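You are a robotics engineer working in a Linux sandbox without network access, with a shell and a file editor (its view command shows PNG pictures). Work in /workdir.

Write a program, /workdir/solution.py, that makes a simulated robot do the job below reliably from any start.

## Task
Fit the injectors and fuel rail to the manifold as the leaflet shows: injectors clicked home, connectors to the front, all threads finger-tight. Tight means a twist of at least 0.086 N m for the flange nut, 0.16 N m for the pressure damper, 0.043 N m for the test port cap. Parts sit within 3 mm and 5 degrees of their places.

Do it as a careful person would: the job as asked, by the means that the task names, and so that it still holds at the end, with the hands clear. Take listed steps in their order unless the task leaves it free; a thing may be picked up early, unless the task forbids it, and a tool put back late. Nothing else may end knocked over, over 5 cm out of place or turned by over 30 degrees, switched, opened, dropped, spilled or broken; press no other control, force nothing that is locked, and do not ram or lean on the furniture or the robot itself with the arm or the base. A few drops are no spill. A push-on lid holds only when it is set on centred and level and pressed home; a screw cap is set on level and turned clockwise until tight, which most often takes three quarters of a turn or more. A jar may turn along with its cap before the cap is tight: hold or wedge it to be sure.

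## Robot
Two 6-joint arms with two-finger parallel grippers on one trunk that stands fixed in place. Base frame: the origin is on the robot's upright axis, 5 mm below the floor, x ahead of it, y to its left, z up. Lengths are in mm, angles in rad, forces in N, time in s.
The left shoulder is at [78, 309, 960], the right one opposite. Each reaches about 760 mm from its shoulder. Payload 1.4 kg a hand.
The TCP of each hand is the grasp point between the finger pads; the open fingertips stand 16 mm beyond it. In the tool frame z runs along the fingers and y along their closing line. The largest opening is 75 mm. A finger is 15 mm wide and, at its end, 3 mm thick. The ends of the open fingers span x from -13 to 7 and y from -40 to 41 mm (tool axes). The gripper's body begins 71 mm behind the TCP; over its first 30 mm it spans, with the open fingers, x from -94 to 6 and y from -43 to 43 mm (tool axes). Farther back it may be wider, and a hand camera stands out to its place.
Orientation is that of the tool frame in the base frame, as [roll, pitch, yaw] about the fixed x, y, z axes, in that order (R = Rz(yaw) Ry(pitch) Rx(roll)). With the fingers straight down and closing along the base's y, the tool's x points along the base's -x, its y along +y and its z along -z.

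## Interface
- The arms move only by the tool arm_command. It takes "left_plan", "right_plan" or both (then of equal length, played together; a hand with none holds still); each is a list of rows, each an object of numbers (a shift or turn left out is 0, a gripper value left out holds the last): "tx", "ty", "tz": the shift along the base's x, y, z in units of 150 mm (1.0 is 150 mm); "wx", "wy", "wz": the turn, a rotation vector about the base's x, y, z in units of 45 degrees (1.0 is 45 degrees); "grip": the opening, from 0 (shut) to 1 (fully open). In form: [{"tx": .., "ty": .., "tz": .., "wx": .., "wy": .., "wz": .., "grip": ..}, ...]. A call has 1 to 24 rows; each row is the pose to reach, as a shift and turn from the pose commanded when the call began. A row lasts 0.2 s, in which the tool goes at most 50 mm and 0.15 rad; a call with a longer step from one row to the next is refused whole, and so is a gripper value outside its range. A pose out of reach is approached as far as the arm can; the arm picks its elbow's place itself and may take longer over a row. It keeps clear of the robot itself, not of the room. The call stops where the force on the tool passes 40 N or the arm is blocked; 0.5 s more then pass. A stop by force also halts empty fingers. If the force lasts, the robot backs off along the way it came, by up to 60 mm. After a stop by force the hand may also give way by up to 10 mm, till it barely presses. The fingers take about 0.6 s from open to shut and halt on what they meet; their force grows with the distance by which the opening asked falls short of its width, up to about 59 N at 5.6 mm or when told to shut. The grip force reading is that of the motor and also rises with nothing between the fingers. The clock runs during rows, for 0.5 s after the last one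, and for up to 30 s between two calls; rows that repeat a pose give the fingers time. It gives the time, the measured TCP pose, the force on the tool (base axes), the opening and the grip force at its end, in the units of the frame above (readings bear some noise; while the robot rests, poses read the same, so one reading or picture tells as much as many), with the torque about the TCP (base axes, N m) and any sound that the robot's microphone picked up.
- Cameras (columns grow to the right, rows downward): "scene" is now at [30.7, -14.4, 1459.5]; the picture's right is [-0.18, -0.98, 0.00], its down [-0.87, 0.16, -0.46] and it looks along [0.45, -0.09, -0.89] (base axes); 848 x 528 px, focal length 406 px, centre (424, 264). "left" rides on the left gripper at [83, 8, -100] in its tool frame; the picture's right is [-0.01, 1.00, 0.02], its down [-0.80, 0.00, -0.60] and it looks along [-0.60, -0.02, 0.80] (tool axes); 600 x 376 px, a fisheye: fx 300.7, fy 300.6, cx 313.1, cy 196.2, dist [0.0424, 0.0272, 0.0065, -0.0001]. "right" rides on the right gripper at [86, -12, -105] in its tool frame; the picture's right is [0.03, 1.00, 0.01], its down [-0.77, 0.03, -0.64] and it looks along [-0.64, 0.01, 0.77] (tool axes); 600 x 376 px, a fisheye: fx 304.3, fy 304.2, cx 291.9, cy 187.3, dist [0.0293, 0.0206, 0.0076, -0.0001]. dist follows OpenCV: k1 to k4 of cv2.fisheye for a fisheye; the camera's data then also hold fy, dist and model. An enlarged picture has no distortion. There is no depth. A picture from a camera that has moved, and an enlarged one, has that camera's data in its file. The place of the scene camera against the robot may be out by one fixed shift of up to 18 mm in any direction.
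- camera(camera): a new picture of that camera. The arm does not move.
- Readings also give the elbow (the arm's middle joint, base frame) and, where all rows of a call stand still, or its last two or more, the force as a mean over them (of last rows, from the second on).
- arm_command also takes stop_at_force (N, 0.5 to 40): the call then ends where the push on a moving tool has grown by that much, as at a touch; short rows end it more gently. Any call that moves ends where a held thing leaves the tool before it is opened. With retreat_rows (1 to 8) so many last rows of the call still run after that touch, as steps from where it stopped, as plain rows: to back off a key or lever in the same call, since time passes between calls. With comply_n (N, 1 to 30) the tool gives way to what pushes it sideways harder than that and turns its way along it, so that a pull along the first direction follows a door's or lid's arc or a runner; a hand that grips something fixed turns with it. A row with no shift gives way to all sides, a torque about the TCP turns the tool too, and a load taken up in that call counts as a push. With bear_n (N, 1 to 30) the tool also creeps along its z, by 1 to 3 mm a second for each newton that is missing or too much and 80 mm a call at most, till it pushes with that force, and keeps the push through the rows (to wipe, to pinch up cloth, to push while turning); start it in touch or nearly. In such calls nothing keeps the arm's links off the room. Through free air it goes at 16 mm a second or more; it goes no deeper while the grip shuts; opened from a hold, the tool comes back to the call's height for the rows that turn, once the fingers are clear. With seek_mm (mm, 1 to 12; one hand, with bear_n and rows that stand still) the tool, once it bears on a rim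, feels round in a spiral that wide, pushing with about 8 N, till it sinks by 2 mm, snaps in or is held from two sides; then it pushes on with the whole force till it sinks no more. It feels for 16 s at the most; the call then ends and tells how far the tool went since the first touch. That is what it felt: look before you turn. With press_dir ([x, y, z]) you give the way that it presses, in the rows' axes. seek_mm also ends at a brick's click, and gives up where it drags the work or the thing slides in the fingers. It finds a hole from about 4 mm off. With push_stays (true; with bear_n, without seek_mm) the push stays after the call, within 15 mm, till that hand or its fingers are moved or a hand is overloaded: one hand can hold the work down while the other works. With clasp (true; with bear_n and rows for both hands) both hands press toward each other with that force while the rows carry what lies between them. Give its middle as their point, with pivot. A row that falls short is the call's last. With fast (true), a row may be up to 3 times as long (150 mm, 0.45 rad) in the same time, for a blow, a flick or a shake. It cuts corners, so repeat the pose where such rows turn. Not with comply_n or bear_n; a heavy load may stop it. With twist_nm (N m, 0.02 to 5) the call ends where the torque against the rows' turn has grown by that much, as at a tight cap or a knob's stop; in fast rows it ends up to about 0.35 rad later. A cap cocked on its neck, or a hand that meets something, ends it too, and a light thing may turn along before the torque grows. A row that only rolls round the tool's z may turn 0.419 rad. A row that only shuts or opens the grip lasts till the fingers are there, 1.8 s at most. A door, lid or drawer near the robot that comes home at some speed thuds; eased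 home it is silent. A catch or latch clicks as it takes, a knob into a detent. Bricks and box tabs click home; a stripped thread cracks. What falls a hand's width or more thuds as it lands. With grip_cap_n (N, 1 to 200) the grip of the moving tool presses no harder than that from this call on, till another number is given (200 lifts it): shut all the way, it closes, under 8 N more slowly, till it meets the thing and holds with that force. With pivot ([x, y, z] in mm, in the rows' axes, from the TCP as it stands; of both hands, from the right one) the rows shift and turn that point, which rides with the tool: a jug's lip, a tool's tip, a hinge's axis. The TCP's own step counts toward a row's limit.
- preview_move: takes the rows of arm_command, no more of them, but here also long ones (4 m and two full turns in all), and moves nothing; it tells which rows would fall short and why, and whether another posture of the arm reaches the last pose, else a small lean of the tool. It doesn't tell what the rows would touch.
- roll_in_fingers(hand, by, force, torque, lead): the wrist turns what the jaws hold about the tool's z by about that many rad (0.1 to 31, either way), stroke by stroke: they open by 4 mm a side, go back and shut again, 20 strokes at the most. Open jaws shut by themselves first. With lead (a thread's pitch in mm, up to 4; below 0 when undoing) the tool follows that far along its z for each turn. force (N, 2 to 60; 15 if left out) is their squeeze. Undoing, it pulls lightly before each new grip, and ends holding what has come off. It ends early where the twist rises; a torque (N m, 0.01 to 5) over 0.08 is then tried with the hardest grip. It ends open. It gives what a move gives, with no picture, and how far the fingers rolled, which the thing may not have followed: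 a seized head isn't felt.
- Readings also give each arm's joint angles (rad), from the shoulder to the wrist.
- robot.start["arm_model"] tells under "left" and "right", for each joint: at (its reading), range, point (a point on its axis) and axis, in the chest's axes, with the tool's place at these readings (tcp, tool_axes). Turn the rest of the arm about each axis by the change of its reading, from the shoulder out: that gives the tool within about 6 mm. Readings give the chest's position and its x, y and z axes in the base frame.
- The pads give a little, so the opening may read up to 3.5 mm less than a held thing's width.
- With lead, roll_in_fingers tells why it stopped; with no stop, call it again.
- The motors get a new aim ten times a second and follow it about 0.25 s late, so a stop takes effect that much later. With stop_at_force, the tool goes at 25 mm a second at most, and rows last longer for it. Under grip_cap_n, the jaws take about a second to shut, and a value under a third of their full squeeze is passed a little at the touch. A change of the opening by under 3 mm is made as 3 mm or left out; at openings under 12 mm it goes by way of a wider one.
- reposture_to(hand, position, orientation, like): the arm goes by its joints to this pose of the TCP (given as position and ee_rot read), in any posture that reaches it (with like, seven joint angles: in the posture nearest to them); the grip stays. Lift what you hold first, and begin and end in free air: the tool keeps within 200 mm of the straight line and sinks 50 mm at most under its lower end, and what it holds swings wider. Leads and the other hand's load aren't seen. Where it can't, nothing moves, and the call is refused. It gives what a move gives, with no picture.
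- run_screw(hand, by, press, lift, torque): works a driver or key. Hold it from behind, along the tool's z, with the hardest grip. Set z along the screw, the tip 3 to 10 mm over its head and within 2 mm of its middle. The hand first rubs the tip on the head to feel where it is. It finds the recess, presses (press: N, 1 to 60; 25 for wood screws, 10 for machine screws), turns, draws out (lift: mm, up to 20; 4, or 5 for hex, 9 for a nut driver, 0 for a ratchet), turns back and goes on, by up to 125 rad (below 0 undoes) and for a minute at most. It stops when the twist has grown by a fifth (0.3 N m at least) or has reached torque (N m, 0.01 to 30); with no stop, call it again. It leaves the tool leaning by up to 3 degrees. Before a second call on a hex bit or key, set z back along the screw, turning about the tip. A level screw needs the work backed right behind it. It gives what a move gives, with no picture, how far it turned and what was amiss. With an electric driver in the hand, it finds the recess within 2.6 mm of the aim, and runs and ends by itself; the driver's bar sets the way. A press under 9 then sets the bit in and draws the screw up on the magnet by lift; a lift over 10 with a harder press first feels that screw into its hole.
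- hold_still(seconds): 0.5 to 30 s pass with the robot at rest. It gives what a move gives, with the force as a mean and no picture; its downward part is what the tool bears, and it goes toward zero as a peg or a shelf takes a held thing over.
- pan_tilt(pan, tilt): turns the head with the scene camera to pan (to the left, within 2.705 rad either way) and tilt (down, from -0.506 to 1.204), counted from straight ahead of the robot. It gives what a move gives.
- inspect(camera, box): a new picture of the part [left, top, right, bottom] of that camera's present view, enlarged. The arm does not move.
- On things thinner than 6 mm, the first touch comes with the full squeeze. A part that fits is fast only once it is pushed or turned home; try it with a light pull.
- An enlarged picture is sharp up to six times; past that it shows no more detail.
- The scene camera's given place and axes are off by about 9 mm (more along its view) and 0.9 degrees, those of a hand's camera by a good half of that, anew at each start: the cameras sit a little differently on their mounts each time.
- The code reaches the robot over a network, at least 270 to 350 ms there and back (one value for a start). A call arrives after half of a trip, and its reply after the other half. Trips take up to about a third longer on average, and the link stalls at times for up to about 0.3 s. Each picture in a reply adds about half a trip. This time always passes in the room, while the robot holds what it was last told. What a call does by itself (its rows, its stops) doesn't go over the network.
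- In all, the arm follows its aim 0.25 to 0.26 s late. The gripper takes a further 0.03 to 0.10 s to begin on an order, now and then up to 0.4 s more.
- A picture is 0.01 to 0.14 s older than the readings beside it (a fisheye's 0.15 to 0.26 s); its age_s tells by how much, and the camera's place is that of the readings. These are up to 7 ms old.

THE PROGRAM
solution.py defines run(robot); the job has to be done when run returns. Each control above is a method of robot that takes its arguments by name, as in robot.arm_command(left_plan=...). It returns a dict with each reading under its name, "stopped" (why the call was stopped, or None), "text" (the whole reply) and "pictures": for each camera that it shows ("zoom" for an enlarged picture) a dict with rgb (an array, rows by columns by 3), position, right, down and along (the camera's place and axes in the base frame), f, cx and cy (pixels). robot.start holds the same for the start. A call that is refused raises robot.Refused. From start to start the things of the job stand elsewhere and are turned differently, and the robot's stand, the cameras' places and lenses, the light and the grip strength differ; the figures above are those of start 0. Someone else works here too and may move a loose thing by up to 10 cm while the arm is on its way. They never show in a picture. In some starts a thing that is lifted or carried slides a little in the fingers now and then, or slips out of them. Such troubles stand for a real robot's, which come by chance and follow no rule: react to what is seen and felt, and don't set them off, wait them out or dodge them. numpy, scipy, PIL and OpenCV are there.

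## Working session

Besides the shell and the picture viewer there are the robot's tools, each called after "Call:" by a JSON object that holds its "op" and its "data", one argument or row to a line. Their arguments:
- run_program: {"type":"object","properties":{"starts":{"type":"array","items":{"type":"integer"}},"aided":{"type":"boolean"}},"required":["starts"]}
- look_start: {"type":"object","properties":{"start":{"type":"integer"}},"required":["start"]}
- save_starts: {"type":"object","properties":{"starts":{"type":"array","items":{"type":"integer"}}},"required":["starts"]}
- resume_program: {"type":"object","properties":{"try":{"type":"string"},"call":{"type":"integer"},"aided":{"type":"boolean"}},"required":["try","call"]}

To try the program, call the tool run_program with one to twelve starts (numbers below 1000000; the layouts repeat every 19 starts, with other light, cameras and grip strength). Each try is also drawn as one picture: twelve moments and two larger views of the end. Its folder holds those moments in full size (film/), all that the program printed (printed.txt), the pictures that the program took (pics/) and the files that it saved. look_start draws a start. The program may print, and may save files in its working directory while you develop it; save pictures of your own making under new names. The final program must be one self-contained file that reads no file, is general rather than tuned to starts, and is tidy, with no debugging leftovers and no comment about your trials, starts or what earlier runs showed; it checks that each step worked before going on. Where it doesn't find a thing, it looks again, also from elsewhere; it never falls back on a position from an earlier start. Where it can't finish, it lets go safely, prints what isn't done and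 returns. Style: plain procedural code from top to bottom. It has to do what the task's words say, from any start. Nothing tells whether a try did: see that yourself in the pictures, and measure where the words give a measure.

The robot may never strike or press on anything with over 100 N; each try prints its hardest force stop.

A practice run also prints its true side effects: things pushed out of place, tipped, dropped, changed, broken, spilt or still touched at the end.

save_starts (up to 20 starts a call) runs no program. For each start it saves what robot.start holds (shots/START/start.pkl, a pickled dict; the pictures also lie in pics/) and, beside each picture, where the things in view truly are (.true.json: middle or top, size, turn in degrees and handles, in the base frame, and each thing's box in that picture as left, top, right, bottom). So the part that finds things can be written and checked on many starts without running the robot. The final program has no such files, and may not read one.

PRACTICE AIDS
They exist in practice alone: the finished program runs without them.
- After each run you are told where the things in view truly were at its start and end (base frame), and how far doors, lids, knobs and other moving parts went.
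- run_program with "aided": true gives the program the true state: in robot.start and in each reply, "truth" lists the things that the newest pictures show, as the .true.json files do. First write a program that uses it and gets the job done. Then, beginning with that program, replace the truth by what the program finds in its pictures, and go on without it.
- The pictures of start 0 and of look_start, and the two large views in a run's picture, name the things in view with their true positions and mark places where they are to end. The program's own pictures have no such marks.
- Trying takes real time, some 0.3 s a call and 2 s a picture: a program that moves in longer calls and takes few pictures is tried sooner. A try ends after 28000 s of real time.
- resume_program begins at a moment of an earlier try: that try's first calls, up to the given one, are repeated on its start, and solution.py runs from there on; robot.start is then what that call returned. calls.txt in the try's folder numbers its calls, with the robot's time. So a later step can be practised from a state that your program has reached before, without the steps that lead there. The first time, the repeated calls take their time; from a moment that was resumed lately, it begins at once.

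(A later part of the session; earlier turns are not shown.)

```bash
cd /workdir; cat src/70_plan* src/90_run*
```

```text
# ---------------------------------------------------------------- choosing grips

AZIMUTHS = np.arange(36) * 10 * DEG
WAYS = rz(AZIMUTHS)[:, :, 0]
TILTS = np.r_[-44:-30:6, -24:16:8, 16:65:4] * DEG
TOOL_AXES = rz(AZIMUTHS) @ ry(-TILTS)[:, None] @ DOWN
# The holds of each kind: how far up the part the fingertips end, how far from the fingers' flat edge its axis runs,
# the opening to come with, and what the hold costs.
HOLDS = {'seal': [(5, 4.5, 33, 0), (6, 4, 28, 0.4)],
         'injector': [(55.5, 4.5, 27, 0), (55.5, 4.5, 21, 0.3)],
         'spacer': [(11, 4.5, 30, 0), (16, 4, 25, 0.4)],
         'nut': [(3.6, 4.5, 27, 0), (3.6, 4, 23, 0.4)],
         'cap': [(5.5, 4.5, 26, 0), (8, 4, 21, 0.4)],
         'damper': [(17, 4.5, 51, 0), (25, 4, 44, 0.6)],
         'rail': [(18, 4.5 + y, width, (y / 40) ** 2 + price) for y in range(-50, 51, 10) for width, price in ((36, 0), (29, 0.4))]}
GRIPPED = {'seal': (14, 23), 'injector': (10.5, 14.7), 'spacer': (16.3, 19.5), 'nut': (11, 15.2), 'cap': (12.5, 15.5), 'damper': (32.5, 40),
           'rail': (19, 23.5)}  # the openings at which a part is properly held
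FORCES = {'seal': 45, 'injector': 200, 'spacer': 40, 'nut': 40, 'cap': 40, 'damper': 200, 'rail': 200}
# What an azimuth costs: a nut is best held by its flats, an injector with its connector toward the camera, the rail only across.
BY_AZIMUTH = {'nut': np.resize([0, 0.5, 1.5, 2.5, 1.5, 0.5], 36), 'injector': np.clip(0.3 + np.cos(AZIMUTHS), 0, 1),
              'rail': np.where(np.arange(36) % 18 == 9, 0, np.inf)}
HOVER = {'seal': 8, 'injector': 23, 'spacer': 45, 'rail': 20, 'nut': 14, 'cap': 13, 'damper': 14}  # how far over its place a part is lined up
THREADS = {'nut': (1.25, 0.15), 'cap': (1.0, 0.11), 'damper': (1.5, 0.22)}  # pitch, and the twist that tells of the seat
# Where along its axis a part can be pinched, and its radius there.
WAISTS = {'seal': [(3, 11), (9, 11)], 'injector': [(27, 10.6), (60, 7)], 'spacer': [(3, 9.4), (12.5, 9.4), (22, 9.4)], 'nut': [(1.5, 8.6), (8, 7.4)],
          'cap': [(3, 7.4), (13, 7.4)], 'damper': [(5, 11.9), (22, 19.6), (32, 19)], 'rail': [(24.5, 11)]}
OPEN_BENCH = grid_of_frames((-150, -100, -50, 5, 60), np.arange(-440, 441, 40), [0])


def grips(kind):
    """The tool's frames in a part's frame, by hold, tilt and azimuth."""
    frames = np.array([frame(-TOOL_AXES @ (7 - edge, 0, PAD[2]), TOOL_AXES) for _, edge, _, _ in HOLDS[kind]])
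    frames[..., 2, 3] += np.array(HOLDS[kind])[:, :1, None] - apply(frames, [(7, 0, 16), (-3, 0, 16)])[..., 2].min(-1)
    return frames


def pose_costs(T, kind, width, things, lift, least=-1.5):
    """For each hand, the cost of the poses T, which it comes to from above and lifts straight up from, with at least so much room."""
    ways = [(T, width), (raised(T, lift), width), (withdrawn(T, 14), width), (withdrawn(T, 35), width), (T, min(width, GRIPPED[kind][0] + 2))]
    lean, tilt = np.arcsin(np.clip(T[..., 2, 1], -1, 1)), np.arccos(np.clip(-T[..., 2, 2], -1, 1))
    cost = np.array([np.max([strain(hand, way) for way, _ in ways[:4]], axis=0) + (0 if hand in W.hands else np.inf) for hand in SIDE])
    most = 1.4 if kind == 'rail' else 0.5
    cost += np.where(abs(lean) < most, 2 * (lean / most) ** 2 + tilt ** 2 + (tilt > 0.93), np.inf)
    for way, opened in ways if things is not None else []:
        reached, room = (cost < np.inf).any(0), np.zeros(cost.shape)
        room[:, reached] = clearance(hand_points(opened), way[reached], things)
        for k, hand in enumerate(SIDE):
            room[k, reached] = np.minimum(room[k, reached], clearance(WRIST, wrist_frame(hand, way[reached]), things))
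        cost += np.where(room > least, np.maximum(0, 1 - room / 4) ** 2 / 2 + np.maximum(0, -room), np.inf)
    return cost


def grip_costs(kind, T, things, lift=25):
    """The costs of holding a part at T among things, by hand, hold, tilt and azimuth."""
    extra = BY_AZIMUTH.get(kind, np.zeros(36))
    cost = np.zeros((2, len(HOLDS[kind])) + TOOL_AXES.shape[:2]) + extra
    for k, (G, (_, _, width, price)) in enumerate(zip(grips(kind), HOLDS[kind])):
        cost[:, k][..., extra < np.inf] += pose_costs(T @ G[:, extra < np.inf], kind, width, things, lift) + price
    return cost


def stroke_costs(kind, seat, things):
    """The costs of clockwise strokes of a third and of half a turn, by the grip that they begin with."""
    cost = grip_costs(kind, seat, things, 22) - BY_AZIMUTH.get(kind, 0)
    return np.array([np.max([np.roll(cost, k, -1) for k in range(steps + 1)], axis=0) + 18 / steps - 1 for steps in (12, 18)])


def goal_costs(kind, goal, things):
    """The costs of the grips with which a part is fitted."""
    return stroke_costs(kind, goal, things).min(0) if kind in THREADS else grip_costs(kind, goal, things, max(22, HOVER[kind] + 10))


def best_carry(part, source, target, place, onward):
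    """The cheapest grip that suits both ends of a carry; onward is the further cost of each turn about its axis that the part may arrive with."""
    total = np.array([source + np.roll(target, -turn, -1) + onward[turn] for turn in range(36)])
    turn, hand, hold, tilt, azimuth = np.unravel_index(total.argmin(), total.shape)
    return SimpleNamespace(part=part, cost=total.min(), hand=list(SIDE)[hand], grip=grips(part.kind)[hold, tilt, azimuth],
                           width=HOLDS[part.kind][hold][2], place=place @ frame(R=rz(AZIMUTHS[turn])), final=False, pinch=False, nudged=None)


def resting_places(part, things):
    """Where a part can be put down, to be taken again with another grip."""
    if part.kind == 'rail':
        return [frame(RAIL_STAND)]
    if part.kind == 'injector':
        places = [(x, y, 5) for x, y in RACK_HOLES] + [(0, y, INJECTOR_HOME + 1) for y in BOSSES]
        others = [other.T[:3, 3] for other in W.parts if other.kind == 'injector' and other is not part and other.T is not None]
        return [frame(place) for place in places if all(norm(other - place) > 20 for other in others)]
    return list(OPEN_BENCH[room_beside(part.kind, OPEN_BENCH, things) > 18])


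def room_beside(kind, T, things):
    """The room that things and the edge leave a part on the bench, at each of the poses T."""
    posts = np.array(POSTS[kind])[:, :4]
    inward = apply(T, posts[:, :3])[..., 0].min(-1) - BENCH_EDGE - 10
    return np.minimum(inward, clearance(posts, frame(UP * 60, np.diag([1, 1, 0])) @ T, things + (0, 0, 0, 0, 0, 60)))


def free_turns(kind, place, things):
    """No cost for each turn about its axis with which a part has room at a place, an infinite one for the others."""
    if kind != 'injector':
        return np.where((AZIMUTHS == 0) | (kind != 'rail'), 0, np.inf)
    return np.where(clearance(np.array([(22, 0, 47, 9.0)]), place @ frame(R=rz(AZIMUTHS)), things) > 2, 0, np.inf)


def shunning(part, T):
    """The further cost of the poses T for being like those in which a part has been tried in vain."""
    return sum(2 * (np.einsum('...ij,ij', T[..., :3, :3], tried[:3, :3]) > 2.8) for tried in part.shunned)


def plan_carry(part, goal, target, straight=True):
    """The first carry of the cheapest way of a part to its goal, where its grips cost target: straight there, or by a resting place."""
    kind, things = part.kind, obstacles([part])
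    source = grip_costs(kind, part.T, things)
    cramped = on_bench(part) and source.min() > grip_costs(kind, part.T, things[:0]).min() + 2
    source += shunning(part, part.T @ grips(kind))
    keeps_turn = kind in ('injector', 'rail') or nearly_at(kind, part.T, goal)
    turns = wrap(AZIMUTHS - heading((inv(goal) @ squared(kind, part.T, goal))[:3, 0]))
    arrival = np.where(straight & (abs(turns) < (5.1 * DEG if keeps_turn else np.inf)), 0, np.inf)
    best = best_carry(part, source, target, goal, arrival)
    best.final = True
    ending = target if kind == 'injector' else target.min(-1, keepdims=True)

    def by_way_of(place, among):
        there = grip_costs(kind, place, among)
        onward = np.array([(np.roll(there, -turn, -1) + ending).min() for turn in range(36)])
        return best_carry(part, source, there, place, np.minimum(onward, 12) + 1.5 + free_turns(kind, place, things))

    if best.cost > source.min() + target.min() + 1.8:
        for least, place in sorted(((by_way_of(place, None).cost, place) for place in resting_places(part, things)), key=lambda entry: entry[0])[:14]:
            if least + 0.2 < best.cost:
                best = min(best, by_way_of(place, things), key=lambda carry: carry.cost)
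    best.cramped = cramped
    return best


def best_pinches(part, things, waist, tilts):
    """Each hand's cheapest pinch of a part at a waist, with its tilt in a range; the hand may lean sideways too."""
    point, width, square = apply(part.T, UP * waist[0]), 2 * waist[1] + 7, part.kind == 'rail'
    lean = 0.9 if square else 0.49
    low, high = np.array([(-np.pi, -lean, tilts[0], 2, 3), (np.pi, lean, tilts[1], 6, 9)])  # azimuth, lean, tilt, and the bite from edge and tip
    X = W.random.uniform(low, high, (20000, 5))
    for scatter in (0.04, 0.02, 0.01, 0):
        T = frame(point, rz(X[:, 0]) @ rx(X[:, 1]) @ ry(-X[:, 2]) @ DOWN) @ frame(np.c_[X[:, 3] - 7, 0 * X[:, 3], X[:, 4] - 16])
        closing = abs(T[:, :3, 1] @ part.T[:3, :3])
        across = np.flatnonzero(closing[:, ::2].max(1) > 0.995 if square else closing[:, 2] < (1 if part.T[2, 2] > 0.9 else 0.12))[:2000]
        X, T = X[across], T[across]
        fingers = apply(inv(part.T) @ T, hand_points(width)[:330 if square else 120, :3])
        own = np.min([(fingers @ planes[:, :3].T + planes[:, 3]).max(-1).min(-1) for planes, _, _ in SHAPES[part.kind]['solids']], axis=0)
        cost = pose_costs(T, part.kind, width, things, 25, -8) + 5 / X[:, 3] + 10 / X[:, 4] + np.maximum(0, 2 - own) + shunning(part, T)
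        kept = X[np.argsort(cost)[:, :10].ravel()]
        X = np.r_[kept, np.clip(np.repeat(kept, 30, 0) + W.random.normal(size=(600, 5)) * scatter * (3, 2, 2, 30, 40), low, high)]
    return [SimpleNamespace(part=part, cost=costs.min(), hand=hand, grip=inv(part.T) @ T[costs.argmin()], width=width, final=False, pinch=True, nudged=None)
            for hand, costs in zip(SIDE, cost) if costs.min() < np.inf]


def landings(carry, things, hinge, leans):
    """Random poses on the open bench for a pinched part, rolled about a hinge to each of some leans (or not, for nan), and their costs."""
    part, hinge = carry.part, unit(hinge * (1, 1, 0))
    rolls = np.nan_to_num(leans * DEG - np.arctan2(np.cross(UP, part.T[:3, 2]) @ hinge, part.T[2, 2]))
    R = rz(W.random.choice(AZIMUTHS, len(leans))) @ Rotation.from_rotvec(np.outer(rolls, hinge)).as_matrix() @ part.T[:3, :3]
    poses = grounded(part.kind, W.random.choice(OPEN_BENCH, len(leans)) @ frame(-R[:, :, 2] * SIZES[part.kind][1] / 2, R))
    cost = pose_costs(poses @ carry.grip, part.kind, carry.width, things, 25, -4)[list(SIDE).index(carry.hand)]
    return poses, cost + np.where(room_beside(part.kind, poses, things) > 18, norm(poses[:, :3, 3] - part.T[:3, 3], axis=1) / 300, np.inf)


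def land_round(carry, things):
    """Gives the pinch of a round part the place where it ends, with the part rolled toward upright if that can be done."""
    part, lean = carry.part, lean_of(carry.part.T)
    leans = W.random.choice([np.nan] * 2 + ([] if lean < 20 or part.kind == 'injector' else [0, 0, 12, -12, 24, -24, 90, -90, 105, -105]), 1500)
    poses, cost = landings(carry, things, (part.T @ carry.grip)[:3, 1], leans)
    leans = abs(np.nan_to_num(leans, nan=lean))
    cost += np.minimum(leans, 30) / 8 + (leans > 20) * np.maximum(0, -poses[:, 0, 3] / 50)
    onward = leans / 9 * (leans > 30)
    for k in np.flatnonzero((abs(leans - 80) < 50) & (cost < cost.min() + 2.5))[:30]:
        onward[k] = min(onward[k], 2 + grip_costs(part.kind, poses[k], things).min())
    carry.place, carry.cost = poses[np.argmin(cost + onward)], carry.cost + np.min(cost + onward)
    return carry


def land_rail(carry, things, target):
    """Gives the pinch of the rail the place where it ends: about upright or, from upside down, on its side. Its grips at its goal cost target."""
    leans = W.random.choice([0, 12, -12, -22] + [-120] * int(lean_of(carry.part.T) > 135), 8000)
    poses, cost = landings(carry, things, carry.part.T[:3, 1], leans)
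    cost, onward = cost + abs(leans) / 8, 12 - poses[:, 1, 1]
    for k in np.argsort(cost)[:30]:
        onward[k] = min(onward[k], 1 + (grip_costs('rail', poses[k] @ frame(R=ry(-leans[k] * DEG)), None) + target).min())
    carry.place, carry.cost = poses[np.argmin(cost + onward)], carry.cost + np.min(cost + onward)
    return carry


def plan_shifts(part, target):
    """The carries that take a part by a pinch from a cramped place, or from a pose that no proper grip suits."""
    things, waists, upward = obstacles([part]), WAISTS[part.kind], part.T[2, 2]
    if part.kind == 'rail':
        return [land_rail(carry, things, target) for tilts in ((-0.3, 0.1), (0, 0.3), (0.2, 0.6)) for carry in best_pinches(part, things, waists[0], tilts)]
    return [land_round(carry, things)
            for waist in (waists[-1:] if upward > 0.9 else waists[:1] if upward < -0.9 else waists)
            for tilts in ([(-0.8, 1.1)] if upward > 0.9 or part.kind == 'injector' else [(-0.8, -0.5), (-0.5, 0.85), (0.85, 1.1)])
            for carry in best_pinches(part, things, waist, tilts)]


def way_out(part):
    """The point, straight across the bench from a cramped part, that is the least trouble to push it to and take it from."""
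    things, best = obstacles([part]), (np.inf, part.T[:3, 3])
    poses = frame(np.arange(20, 201, 20)[:, None, None] * WAYS) @ part.T
    for T in poses[np.logical_and.accumulate(room_beside(part.kind, poses, things) > -1)]:
        far = norm(T[:3, 3] - part.T[:3, 3]) / 40
        if far + grip_costs(part.kind, T, None).min() < best[0] and pushes(part, T[:3, 3], 0.6):
            best = min(best, (far + grip_costs(part.kind, T, things).min(), T[:3, 3]), key=lambda entry: entry[0])
    return best[1]


def pushes(part, end, least=0.3):
    """The poses at which an injector begins and ends each of the pushes that take a part toward a point, the straightest first."""
    things, aim = obstacles([part]), WAYS @ unit(end - part.T[:3, 3])
    starts = frame(middle_of(part) * (1, 1, 0.85) - WAYS * (SIZES[part.kind][0] + 8))
    free = (clearance(np.array([(0, 0, 3, 5), (0, 0, 30, 13.0)]), starts, things) > 0) & (room_beside(part.kind, frame(25 * WAYS) @ part.T, things) > -3)
    return [(starts[k], frame(30 * WAYS[k]) @ starts[k]) for k in np.argsort(-aim) if free[k] and aim[k] > least]


def plan_nudges(part):
    """The carries of an injector whose nozzle, reaching deeper than the fingers do, is to push a part out of a corner."""
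    things, end = obstacles([part]), way_out(part)
    pushers = [other for other in W.parts if other.kind == 'injector' and other.T is not None and not other.home]
    for start, _ in pushes(part, end)[:3] if lean_of(part.T) < 20 else []:
        stages = [frame(share * (end - part.T[:3, 3])) @ start for share in (0, 0.5, 1)]
        target, turns = (np.max([costs('injector', T, things) for T in stages], axis=0) for costs in (grip_costs, free_turns))
        for pusher in pushers:
            carry = best_carry(pusher, grip_costs('injector', pusher.T, obstacles([pusher])), target, start, turns + 7)
            carry.nudged, carry.end = part, end
            yield carry


def plan_next(parts, goal, straight):
    """The next carry that takes one of some parts toward a goal, or, unless it is to go there straight, into the open."""
    def cheapest(carries):
        return min(carries, key=lambda carry: carry.cost)

    there = [part for part in parts if norm(part.T[:2, 3] - goal[:2, 3]) < 25]
    target = goal_costs(parts[0].kind, goal, obstacles(parts))
    carry = first = cheapest(plan_carry(part, goal, target, straight) for part in there or parts)
    if first.cramped or carry.cost > 12:
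        carry = cheapest([carry, *plan_shifts(first.part, target)])
    if first.cramped and carry.cost > 20:
        carry = cheapest([carry, *plan_nudges(first.part)])
    DEBUG('carry', carry)
    if carry.cost == np.inf:
        raise Trouble(f'there is no grip for the {carry.part.kind}')
    return carry


def undertake(step, *arguments):
    """Insists on a step in which a part may get lost, with a picture of how things were before it."""
    W.before = insist(overview)
    return insist(step, *arguments)


def clear_away():
    """Leaves both hands empty and folded away."""
    for hand in SIDE:
        try:
            insist(park, hand)
        except Trouble:
            print(f'The {hand} arm could not be folded away.')


def run(robot):
    to_do = list(JOB)
    try:
        get_ready(robot)
        for kind, goal in JOB:
            if len(to_do) == len(JOB) - len(BOSSES):
                for part in W.parts:
                    if part.kind not in ('seal', 'injector', 'rail'):
                        undertake(fetch_early, part, dict(JOB)[part.kind])
            part = undertake(fit_part, kind, goal)
            if kind in THREADS:
                insist(tighten, part, goal)
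            to_do.pop(0)
            DEBUG('done', len(JOB) - len(to_do))
    except Trouble as trouble:
        print('Giving up:', trouble)
    clear_away()
    print('Not fitted: ' + ', '.join(kind for kind, _ in to_do) if to_do else 'All parts are fitted.')
```

```bash
cd /workdir; cat src/80_handle*
```

```text
# ---------------------------------------------------------------- handling a part

def lose(part, where, why, fallen=True):
    part.T, W.lost_at, W.fallen = None, where, fallen
    raise Trouble(f'the {part.kind} {why}')


def in_sight(hand, part, T):
    return shares_seen(hand, T[None], body_points(part.kind, part.T), scenery(at=middle_of(part)), 1)[0] > 0.45


def look_again(carry):
    """Has a fresh look at a part before it is taken. Tells whether it still stands as the carry was planned for."""
    part, hand, planned = carry.part, carry.hand, carry.part.T @ carry.grip
    if in_sight(hand, part, withdrawn(planned, 35)):
        travel(hand, withdrawn(planned, 35), carry.width)
        take_bearings(hand, middle_of(part))
    else:
        hand = face(body_points(part.kind, part.T), [hand]) or face(body_points(part.kind, part.T))
    lean = 5 if lean_of(part.T) > 4 else 0.4 if on_bench(part) else 1.5
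    if hand and not locate(hand, part, (5, 5, 0.7), lean):
        lose(part, middle_of(part), 'is no longer where it was', lean_of(part.T) > 20)
    change = gap(planned, part.T @ carry.grip)
    before, now = room_for(carry.hand, hand_points(carry.width), np.array([planned, part.T @ carry.grip]), obstacles([part]))
    return norm(change[:3]) < 7 and norm(change[3:]) < 6 * DEG and now > min(before - 1.2, 2) and strain(carry.hand, part.T @ carry.grip) < np.inf


def check_grip(hand):
    part = W.held[hand]
    if opening(hand) < part.width - 4:
        W.held[hand] = None
        lose(part, apply(tool(hand), PAD), 'is not between the fingers')


def bear(hand, force, way=0, **options):
    """Pushes down with a force, or pulls up with one below zero, after a free way of up to so many mm."""
    for _ in range(4):
        before = tool(hand)[2, 3]
        command('arm_command', **{hand + '_plan': [row(np.zeros(6))] * int(5 + way / 2.6)}, bear_n=abs(force), press_dir=[0, 0, -np.sign(force).item()], **options)
        DEBUG('tell', hand, f'bear {force} {options}')
        sunk = before - tool(hand)[2, 3]
        way -= sunk
        if way < 1 or sunk < 1 or push(hand)[2] > force - 1:
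            break
    if W.held[hand]:
        check_grip(hand)


def press(hand, force):
    """Presses straight down, harder and harder up to a force or a click, and lets up. Each joint is asked for as much more as it yields."""
    start, part = read_pose(hand), W.held[hand]
    aim = first = joints(hand)
    here, *near = apply(forward(hand, first + 1e-5 * np.eye(7, 6, -1))[0], PAD)[:, 2]
    yielding = (near - here) / 1e-5 / STIFFNESS
    for _ in range(18):
        more, moved_by = min(3, force - push(hand)[2]), gap(start, read_pose(hand))
        if more < 0.5 or norm(moved_by[:3]) > 35 or norm(moved_by[3:]) > 6 * DEG or (part and part.clicked):
            break
        before, aim = aim, np.clip(aim - more * yielding, *JOINT_RANGE.T)
        if not follow(hand, np.linspace(before, aim, 4)[1:], before):
            return
        DEBUG('tell', hand, 'press')
    follow(hand, np.linspace(aim, first, 9)[1:], aim)
    DEBUG('tell', hand, 'let up')


def tip_height(T, width):
    return apply(T, hand_points(width)[:, :3])[:, 2].min()


def feel_bench(hand):
    """Learns how high a hand is by setting its fingertips on the bench."""
    free = push(hand)[2]
    bear(hand, 4, 9)
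    error, drift, up = tip_height(tool(hand), opening(hand)) + 1.5, drift_of(hand)[:3], tool(hand)[2, :3]
    DEBUG('feel', hand, error, push(hand)[2] - free)
    if abs(error) < 6:
        W.x[drift] -= 0.7 * up * error


def take_hold(carry):
    """Goes down around a part and shuts the hand on it."""
    part, hand = carry.part, carry.hand
    T = part.T @ carry.grip
    part.shunned.append(T)
    if norm(gap(tool(hand), withdrawn(T, 35))[:3]) > 15 or abs(opening(hand) - carry.width) > 3:
        travel(hand, withdrawn(T, 35), carry.width)
        take_bearings(hand, middle_of(part))
    there = glide(hand, withdrawn(T, 12), 2) and glide(hand, T, 1)
    sunk = obstacles([part]) + (0, 0, 0, 0, 0, tip_height(T, carry.width))
    if there and part.kind in LOW and on_bench(part) and not carry.pinch and room_for(hand, hand_points(carry.width), T, sunk) > 0.5:
        feel_bench(hand)
        there = glide(hand, T, 0.8)
    if there and in_sight(hand, part, T) and locate(hand, part, (2.5, 2.5, 0.25), 1, 0.25) and norm(gap(tool(hand), part.T @ carry.grip)[:3]) > 1.5:
        there = glide(hand, frame((part.T @ carry.grip)[:3, 3], T[:3, :3]), 0.8)
    if not there:
        glide(hand, withdrawn(T, 35), 5)
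        raise Trouble(f'the hand was stopped short of the {part.kind}')
    set_jaws(hand, 0, 25 if carry.pinch and part.kind != 'rail' else FORCES[part.kind])
    DEBUG('tell', hand, 'shut')
    least, most = (carry.width - 14, carry.width) if carry.pinch else GRIPPED[part.kind]
    if not least < opening(hand) < most:
        set_jaws(hand, carry.width)
        glide(hand, withdrawn(T, 35), 5)
        raise Trouble(f'the fingers did not get a proper hold of the {part.kind}')
    part.in_hand = inv(tool(hand)) @ part.T
    if not carry.pinch:  # the jaws set it square and centre it
        axis = part.in_hand[:3, 2]
        part.in_hand = twist(np.r_[0, 0, 0, np.cross(axis, unit(axis * (1, 0, 1)))], PAD) @ part.in_hand
        part.in_hand[1, 3] = 0
    part.T, part.gripped, part.width, part.carry, W.held[hand] = None, part.in_hand, opening(hand), carry, part


def lift(hand, height):
    free = glide(hand, raised(tool(hand), height), 5)
    check_grip(hand)
    if not free:
        raise Trouble(f'the {W.held[hand].kind} does not come up')
    W.held[hand].clicked = False


def draw_clear(hand):
    """Takes the held part out sideways from under anything that overhangs it."""
    shifts = grid_of_frames(range(-40, 41, 8), range(-40, 41, 8), [0])
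    room = room_for(hand, carried_points(hand, opening(hand)), shifts @ tool(hand), obstacles())
    shift = shifts[np.argmax(np.minimum(room, 3) - norm(shifts[:, :3, 3], axis=1) / 20)]
    if shift[:3, 3].any():
        glide(hand, shift @ tool(hand), 3)


def squared(kind, T, place):
    """A part's pose at a place; a round one keeps the turn that it has at T."""
    return place if kind in ('injector', 'rail') else frame(place[:3, 3], rz(heading(T[:3, 0])))


def sits_at(kind, T, place, mm, degrees, over=0):
    """Whether a part at T is within so many mm and degrees of a place, or of a point up to so far over it."""
    error = gap(squared(kind, T, place), T)
    error[2] -= np.clip(error[2], 0, over)
    return norm(error[:3]) < mm and norm(error[3:]) < degrees * DEG


def nearly_at(kind, T, place):
    return sits_at(kind, T, place, 3, 25, HOVER[kind] - 3)


def line_up(hand, place):
    """Brings the held part upright over a place, by sight, coming down a little with each correction."""
    part = W.held[hand]
    for k in range(7):
        check_grip(hand)
        take_bearings(hand, place[:3, 3])
        if not locate_in_hand(hand) and part.kind != 'seal':
            raise Trouble(f'the {part.kind} sits badly in the fingers')
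        wanted = raised(squared(part.kind, held_pose(hand), place), HOVER[part.kind])
        error = gap(held_pose(hand), wanted)
        DEBUG('hover', error)
        if norm(error[:2]) < 0.6 + 0.2 * k and abs(error[2]) < 8 and norm(error[3:]) < (0.35 if part.kind == 'rail' else 1.1) * (1 + k / 6) * DEG:
            return
        if norm(error[3:]) > 25 * DEG or not glide(hand, raised(wanted, max(0, 5 - 2.5 * k)) @ inv(part.in_hand), 0.7):
            break
    lift(hand, 15)
    raise Trouble(f'the {part.kind} could not be lined up')


def lower(hand, place):
    """Lowers the held part to a place, and feels for the way in if it stops short. Tells whether it is down."""
    kind = W.held[hand].kind
    force = 10 if kind == 'rail' else 5
    bear(hand, force, max(0, held_pose(hand)[2, 3] - place[2, 3]))
    for short in (0, 1.2) if kind == 'seal' else (1.8,):
        if held_pose(hand)[2, 3] > place[2, 3] + short and place[2, 3] > 0:
            bear(hand, force + 1, seek_mm=3)
    return place[2, 3] == 0 or held_pose(hand)[2, 3] < place[2, 3] + 2.5


def stroke(hand, start, seat, angle, rise=0.0, step=0.13, **options):
    """Turns a hand from the pose start about the upright through a seat. Tells whether nothing stopped it."""
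    shares = np.linspace(0, 1, int(np.ceil(abs(angle) / step - 0.2)) + 1)[1:]
    return follow(hand, [joints_for(hand, twist(np.r_[0, 0, rise, 0, 0, angle] * share, seat[:3, 3]) @ start) for share in shares], **options)


def start_thread(hand, seat):
    """Sets the held part on its thread and gives it a first turn. Tells whether it holds against a light pull."""
    bear(hand, 4, max(0, held_pose(hand)[2, 3] - seat[2, 3]))
    if held_pose(hand)[2, 3] > seat[2, 3] + HOVER[W.held[hand].kind] - 5.5:
        bear(hand, 4, seek_mm=2)
    start = frame((seat - held_pose(hand))[:3, 3] * (1, 1, 0)) @ tool(hand)
    stroke(hand, start, seat, -120 * DEG, bear_n=3, press_dir=[0, 0, -1])
    DEBUG('tell', hand, 'first stroke')
    before = tool(hand)
    bear(hand, -3)
    if tool(hand)[2, 3] < before[2, 3] + 2.5:
        return True
    glide(hand, raised(before, 12), 3)
    stroke(hand, tool(hand), seat, wrap(heading(start[:3, 1]) - heading(before[:3, 1])))
    return False


def set_down(hand, place, threaded=False):
    """Takes the held part to a place; one that is nearly there is only set straight."""
    part, settle = W.held[hand], start_thread if threaded else lower
    if nearly_at(part.kind, held_pose(hand), place):
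        straight = raised(squared(part.kind, held_pose(hand), place), held_pose(hand)[2, 3] - place[2, 3])
        if glide(hand, straight @ inv(part.in_hand), 1) and settle(hand, place):
            return
    lift(hand, 25)
    if part.kind == 'rail':
        draw_clear(hand)
    travel(hand, raised(place @ inv(part.in_hand), HOVER[part.kind] + 10))
    if part.carry.pinch:
        glide(hand, raised(place @ inv(part.in_hand), 10))
        bear(hand, 3, 14)
        return
    for _ in range(3):
        line_up(hand, place)
        if settle(hand, place):
            return
        lift(hand, place[2, 3] + HOVER[part.kind] + 10 - held_pose(hand)[2, 3])
    raise Trouble(f'the {part.kind} does not go into its place')


def let_go(hand, place):
    """Opens a hand, draws it up and sees how the part stands."""
    part, T = W.held[hand], held_pose(hand)
    if part.kind != 'seal':
        bear(hand, 1)
    W.held[hand] = None
    set_jaws(hand, part.carry.width)
    if opening(hand) < part.carry.width - 5:  # the fingertips are caught beside the part
        set_jaws(hand, opening(hand) - 1)
        glide(hand, raised(tool(hand), 4))
        set_jaws(hand, part.carry.width)
    if part.carry.pinch:
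        glide(hand, withdrawn(tool(hand), 30), 4)
        find_again(part, place)
    else:
        part.T = raised(squared(part.kind, T, place), max(0, T[2, 3] - place[2, 3]) * (place[2, 3] > 0))
        glide(hand, raised(part.T @ inv(part.in_hand), 22), 4)
        look_over(hand, part)


def find_again(part, T):
    """Looks for a part that has been left at about T, any way up."""
    part.T = None
    look_closely(part, T, True)
    if part.T is None:
        lose(part, middle_of(part, T), 'is not where it was left')


def look_over(hand, part):
    take_bearings(hand, middle_of(part))
    mm, lean = ((4, 4, 0.7), 0.4 if lean_of(part.T) < 20 else 5) if on_bench(part) else (2, 5 if part.kind == 'seal' else 2)
    if not locate(hand, part, mm, lean, 0.5):
        lose(part, middle_of(part), 'did not stay where it was put')
    DEBUG('check', part)


def put_aside(hand):
    """Puts the held part down at a resting place near by."""
    part, things = W.held[hand], obstacles()
    place = part.carry.place
    if not part.carry.pinch:
        places = resting_places(part, things)
        poses = np.array(places)[:, None] @ frame(R=rz(AZIMUTHS))
        cost = pose_costs(poses @ inv(part.in_hand), part.kind, part.carry.width, things, HOVER[part.kind] + 10, -3)[list(SIDE).index(hand)]
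        cost += [free_turns(part.kind, place, things) for place in places] + norm(poses[..., :3, 3] - tool(hand)[:3, 3], axis=-1) / 300
        cost += 3 * (norm(poses[..., :2, 3] - place[:2, 3], axis=-1) < 5)
        if cost.min() == np.inf:
            raise Trouble(f'there is nowhere to put the {part.kind}')
        place = poses[np.unravel_index(cost.argmin(), cost.shape)]
    set_down(hand, place)
    let_go(hand, place)


def next_push(carry):
    """The poses at which the held injector begins and ends its next push."""
    things, options = obstacles([carry.nudged]), np.reshape(pushes(carry.nudged, carry.end), (-1, 1, 2, 4, 4))
    poses = options @ frame(R=rz(AZIMUTHS))[:, None]
    cost = pose_costs(poses @ inv(carry.part.in_hand), 'injector', 14, things, 33, -3)[list(SIDE).index(carry.hand)].max(-1)
    cost += np.reshape([0.4 * k + free_turns('injector', start, things) + free_turns('injector', end, things) for k, (start, end) in enumerate(options[:, 0])], cost.shape)
    if not np.any(cost < np.inf):
        raise Trouble(f'the {carry.nudged.kind} cannot be pushed on')
    return poses[np.unravel_index(cost.argmin(), cost.shape)]


def nudge(carry):
    """Pushes a part out of its corner, bit by bit, with the held injector, and puts the injector back."""
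    hand, pusher, part = carry.hand, carry.part, carry.nudged
    lift(hand, 25)
    for _ in range(12):
        start, end = next_push(carry)
        travel(hand, raised(start @ inv(pusher.in_hand), 33))
        line_up(hand, start)
        if glide(hand, start @ inv(pusher.in_hand), 1):
            follow(hand, [joints_for(hand, (start + share * (end - start)) @ inv(pusher.in_hand)) for share in np.linspace(0, 1, 12)[1:]])
            DEBUG('tell', hand, 'nudged')
        lift(hand, 33)
        find_again(part, frame(0.8 * (end - start)[:3, 3]) @ part.T)
        if norm(middle_of(part)[:2] - carry.end[:2]) < 15 or abs(part.T[2, 2]) < 0.9:
            break
    put_aside(hand)


def lay_down(hand):
    """Lays the held part on the open bench, whichever way up it is."""
    part, T = W.held[hand], tool(hand)
    points = carried_points(hand, opening(hand))
    poses = OPEN_BENCH[:, None] @ frame(R=rz(AZIMUTHS)) @ frame(UP * (15 + T[2, 3] - apply(T, points[:, :3])[:, 2].min()), T[:3, :3])
    cost = strain(hand, poses) - room_for(hand, points, poses, obstacles())
    travel(hand, poses[np.unravel_index(cost.argmin(), cost.shape)])
    bear(hand, 3, 25)
    set_jaws(hand, opening(hand) + 14)
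    W.held[hand] = None
    glide(hand, withdrawn(tool(hand), 35), 5)
    lose(part, apply(tool(hand), PAD), 'had to be laid down')
```

```bash
cd /workdir; cat src/85_fit*
```

```text
# ---------------------------------------------------------------- the steps of the job

def bring(parts, goal, straight=True):
    """Takes the handiest of some parts to a goal, or only out into the open, and gives the carry that did it."""
    for _ in range(8):
        carry = plan_next(parts, goal, straight)
        parts = [carry.nudged or carry.part]
        if not look_again(carry):
            continue
        take_hold(carry)
        if carry.nudged:
            nudge(carry)
            continue
        set_down(carry.hand, carry.place, carry.final and carry.part.kind in THREADS)
        carry.part.shunned = []
        if not carry.final:
            let_go(carry.hand, carry.place)
        if carry.final or not straight:
            return carry
    raise Trouble(f'the {parts[0].kind} did not get to its place')


def click_home(hand):
    press(hand, 32)
    if not W.held[hand].clicked:
        raise Trouble('the injector did not click')


def look_for(kind, goal):
    """Looks for the parts of a kind that have got lost: at their goal if they were last near it, where the bench has changed, then all about."""
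    if missing(kind) and W.fallen and norm(W.lost_at[:2] - goal[:2, 3]) < 60:
        part, hand = missing(kind)[0], face(body_points(kind, goal))
        for height in np.arange(0, HOVER[kind] - 4, 4) if hand else []:
            part.T = raised(goal, height)
            if locate(hand, part, (1, 1, 2), 4, least=0.42):
                break
            part.T = None
    if missing(kind) and W.fallen:
        search_changes(missing(kind)[0])
    if missing(kind):
        survey(W.lost_at, W.fallen)
        W.fallen = True


def fit_part(kind, goal):
    """Fits a part of a kind, and gives it."""
    look_for(kind, goal)
    parts = [part for part in W.parts if part.kind == kind and part.T is not None and not part.home]
    if not parts:
        raise Trouble(f'no {kind} is to be found')
    carry = bring(parts, goal)
    part = carry.part
    if kind == 'injector':
        click_home(carry.hand)
    let_go(carry.hand, goal)
    if kind not in THREADS and not sits_at(kind, part.T, goal, 3, 5 if kind == 'seal' else 3.5):
        raise Trouble(f'the {kind} does not sit right')
    part.home = True
    return part


def fetch_early(part, goal):
    """Brings a part out into the open if it would be hard to take once the assembly has grown."""
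    look_for(part.kind, goal)
    if part.T is not None:
        assembly = [SimpleNamespace(kind=kind, T=T) for kind, T in JOB[:[kind for kind, _ in JOB].index(part.kind)]]
        alone, now, later = (grip_costs(part.kind, part.T, things).min() for things in (None, obstacles([part]), obstacles([part], assembly)))
        if later > min(now, alone + 2) + 0.8:
            bring([part], goal, False)


def tighten(part, seat):
    """Runs a started part down its thread, stroke by stroke, till it no longer follows the fingers."""
    kind, (pitch, limit) = part.kind, THREADS[part.kind]
    costs = stroke_costs(kind, seat, obstacles([part]))
    long, side, hold, tilt, azimuth = np.unravel_index(costs.argmin(), costs.shape)
    hand, grip, width, span = list(SIDE)[side], grips(kind)[hold, tilt, azimuth], HOLDS[kind][hold][2], (120 + 60 * long) * DEG

    def pose(angle):
        return frame((*seat[:2, 3], max(seat[2, 3], part.T[2, 3])), rz(-angle)) @ grip

    def reached():
        return span / 2 - wrap(heading(tool(hand)[:3, 1]) - heading(pose(span / 2)[:3, 1]))

    travel(hand, raised(pose(0), 20), width)
    stops = 0
    for count in range(40):
        if count % 3 == 0 or stops:
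            take_bearings(hand, seat[:3, 3])
            part.T = frame((*seat[:2, 3], part.T[2, 3]), rz(heading(part.T[:3, 0])))
            if not (locate(hand, part, (0.15, 0.15, 2), 0.2) or locate(hand, part, (1.5, 1.5, 1), 1.5)):
                raise Trouble(f'the {kind} is not to be seen on its thread')
            DEBUG('check', part)
        begin = wrap(AZIMUTHS[azimuth] - heading(part.T[:3, 0]) - 22 * DEG, 60 * DEG) + 22 * DEG if kind == 'nut' else 0
        glide(hand, pose(begin), 1.2)
        set_jaws(hand, 0, FORCES[kind])
        if opening(hand) < GRIPPED[kind][0]:
            raise Trouble(f'the fingers missed the {kind}')
        begin = reached()
        stopped = not stroke(hand, pose(begin), seat, begin - span, (begin - span) * pitch / (2 * np.pi), twist_nm=limit)
        turned = reached() - begin
        DEBUG('tell', hand, f'stroke {count} from {begin / DEG:.0f} turned {turned / DEG:.0f}')
        part.T = twist(np.r_[0, 0, -turned * pitch / (2 * np.pi), 0, 0, -turned], seat[:3, 3]) @ part.T
        if stopped and part.T[2, 3] > seat[2, 3] + 2:
            stopped, limit = False, 1.15 * limit
        stops = (stops + 1 if turned < 35 * DEG else 1) if stopped else 0
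        if stops >= 2:  # the wrist eases back after a stop on twist, so the last turn is made without one
            stroke(hand, tool(hand), seat, -25 * DEG, step=0.07)
            DEBUG('tell', hand, 'finish')
        set_jaws(hand, width)
        if stops >= 2:
            glide(hand, raised(tool(hand), 25), 5)
            return
        stroke(hand, pose(reached()), seat, reached())
    raise Trouble(f'the {kind} does not get tight')


def free_hands():
    """After a trouble, puts down what the hands hold."""
    for hand in SIDE:
        try:
            if W.held[hand]:
                check_grip(hand)
                put_aside(hand)
        except Trouble as trouble:
            print('Trouble:', trouble)
            DEBUG('trouble', trouble)
        if W.held[hand]:
            lay_down(hand)
        if W.reading[hand + '_grip_force'] > 3:
            set_jaws(hand, opening(hand) + 10)


def insist(step, *arguments):
    """Does a step, anew after each trouble."""
    for _ in range(6):
        try:
            free_hands()
            return step(*arguments)
        except Trouble as trouble:
            print('Trouble:', trouble)
            DEBUG('trouble', trouble)
    raise Trouble('a step went wrong too often')


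def get_ready(robot):
    """Finds the bench, learns the arms' errors and looks for the parts."""
    W.robot, W.reading, W.lenses = robot, robot.start, dict(robot.start['pictures'])
    W.head = stated_pose(W.lenses['scene'])
    W.mounts = {hand: inv(read_pose(hand)) @ stated_pose(W.lenses[hand]) for hand in SIDE}
    W.x, W.P = np.r_[450, 0, 743, np.zeros(7), ARM_MEAN, ARM_MEAN], np.diag(STATE_SPREAD ** 2)
    W.parts = [SimpleNamespace(kind=kind, T=None, home=False, clicked=False, shunned=[]) for kind, _ in JOB]
    W.held, W.slack = dict.fromkeys(SIDE), dict.fromkeys(SIDE, 0)
    W.leaflet, W.lost_at, W.fallen, W.random = frame((240, 0, 0)), MIDDLE, False, np.random.default_rng(0)
    for hand in SIDE:
        park(hand)
    find_manifold()
    W.leaflet = find_leaflet({**W.lenses['scene'], 'T': eye('scene')})
    W.hands = [hand for hand in SIDE if calibrate(hand)]
    if not W.hands:
        raise Trouble('neither hand gets a view of the manifold')
    survey(MIDDLE)
```

```bash
cd /workdir; ls runs | tail -14; ls runs/053_start169 | head -30; ls runs/053_start169/film; cat dev/dbg_run.py | head -80; cat mk.sh tr.sh lg.sh
```

```text
052_start133
052_start143
053_start152
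053_start153
053_start154
053_start158
053_start160
053_start162
053_start164
053_start166
053_start167
053_start168
053_start169
053_start170
calls.txt
ck_00.pkl
ck_01.pkl
ck_02.pkl
ck_03.pkl
ck_04.pkl
ck_end.pkl
film
film.png
log.txt
o001_identify_nut.jpg
o002_identify_nut.jpg
o003_identify_nut.jpg
o004_identify_seal.jpg
o005_identify_cap.jpg
o006_identify_seal.jpg
o007_identify_spacer.jpg
o008_identify_nut.jpg
o009_identify_damper.jpg
o010_identify_spacer.jpg
o011_identify_seal.jpg
o012_identify_seal.jpg
o013_identify_nut.jpg
o014_identify_nut.jpg
o015_locate_seal.jpg
o016_locate_seal.jpg
o017_held_seal.jpg
o018_held_seal.jpg
o019_locate_seal.jpg
o020_locate_seal.jpg
00_0s.png
01_18s.png
02_35s.png
03_60s.png
04_84s.png
05_109s.png
06_136s.png
07_176s.png
08_229s.png
09_312s.png
10_375s.png
11_444s.png


real_run, real_ready = run, get_ready
def get_ready(robot):
    if RESUME:
        restore(robot, RESUME); return
    D.M = true_bench(robot.start['truth']) if 'truth' in robot.start else None
    real_ready(Counting(robot)); show_state(D.M)
    say('HANDS', W.hands)
    for part in W.parts: say(part.kind, *([part.T[:3, 3], round(lean_of(part.T)), 'yaw', round(heading(part.T[:3, 0]) / DEG), truth_of(part)] if part.T is not None else ['MISSING']))
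    checkpoint('00')
class Enough(Exception): pass
real_DEBUG = DEBUG
def DEBUG(what, *a):
    if what != 'done': return real_DEBUG(what, *a)
    checkpoint(f'{a[0]:02d}')
    if a[0] >= LAST: raise Enough()
real_insist = insist
def insist(step, *a):
    if step in (park, overview): return real_insist(step, *a)
    if RESUME and step is not fetch_early and [g is a[1] for _, g in JOB].index(True) < FIRST or step is fetch_early and FIRST > 4: return None
    if len(D.troubles) > MOST_TROUBLES: raise Trouble('too many troubles for a test')
    return real_insist(step, *a)
def run(robot):
    import traceback
    try: real_run(robot)
    except Enough: pass
    except Exception as e: say('FAILED', repr(e), [f'{f.name}:{f.lineno}' for f in traceback.extract_tb(e.__traceback__)][1:])
    try:
        pic = snap('scene', np.array([0, 0, 90.]), 280); cv2.imwrite('s_end.jpg', np.clip(pic['rgb'][:, :, ::-1] * 1.4, 0, 255).astype(np.uint8))
        for part in W.parts:
            if part.home: say('END', part.kind, part.T[:3, 3], truth_of(part))
    except Exception as e: say('no end picture', repr(e))
    checkpoint('end'); say('RESULT home', sum(p.home for p in W.parts), 'real', round(time.time() - D.t0), 'cpu', round(time.process_time()), 'robot', W.reading['time'], 'troubles', len(D.troubles))
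RESUME, FIRST, LAST, MOST_TROUBLES = None, 0, 99, 12
#!/bin/bash
# development build: src + debugging helpers + the given python statements
cd /workdir && (cat src/[1-9]*.py dev/dbg.py dev/dbg_run.py; for a in "$@"; do if [ -f "$a" ]; then cat "$a"; else echo "$a"; fi; done) > solution.py && python -m py_compile solution.py && wc -l solution.py
#!/bin/bash
# tr.sh RUNPREFIX : troubles of each start
for d in runs/$1*; do n=${d##*start}; echo "== $n (layout $((n % 19))) $(grep RESULT $d/log.txt | cut -d' ' -f3-)"; grep -E "TROUBLE|FAILED|Giving" $d/log.txt | sed -E "s/TROUBLE //; s/'//g; s/:[0-9]+//g; s/\[(fit_part|fetch_early), /[/" | uniq -f1 -c | sed -E 's/^ +1 //; s/^ +//' | cut -c1-150; done
#!/bin/bash
# lg.sh run from to [grep -v pattern]
awk -v a=$2 -v b=$3 '{ if (match($0,/\[[0-9]+\]/)) n=substr($0,RSTART+1,RLENGTH-2)+0; if (n>=a && n<=b) print }' runs/$1/log.txt | grep -v "stops so far" | grep -Ev "${4:-zzzz}" | sed -E 's/ +/ /g; s/\[ /[/g; s/ \]/]/g; s/ tq \[[^]]*\]//; s/; the commanded pose is now the measured one//; s/([0-9]\.[0-9])[0-9]+([] ])/\1\2/g' | cut -c1-190
```

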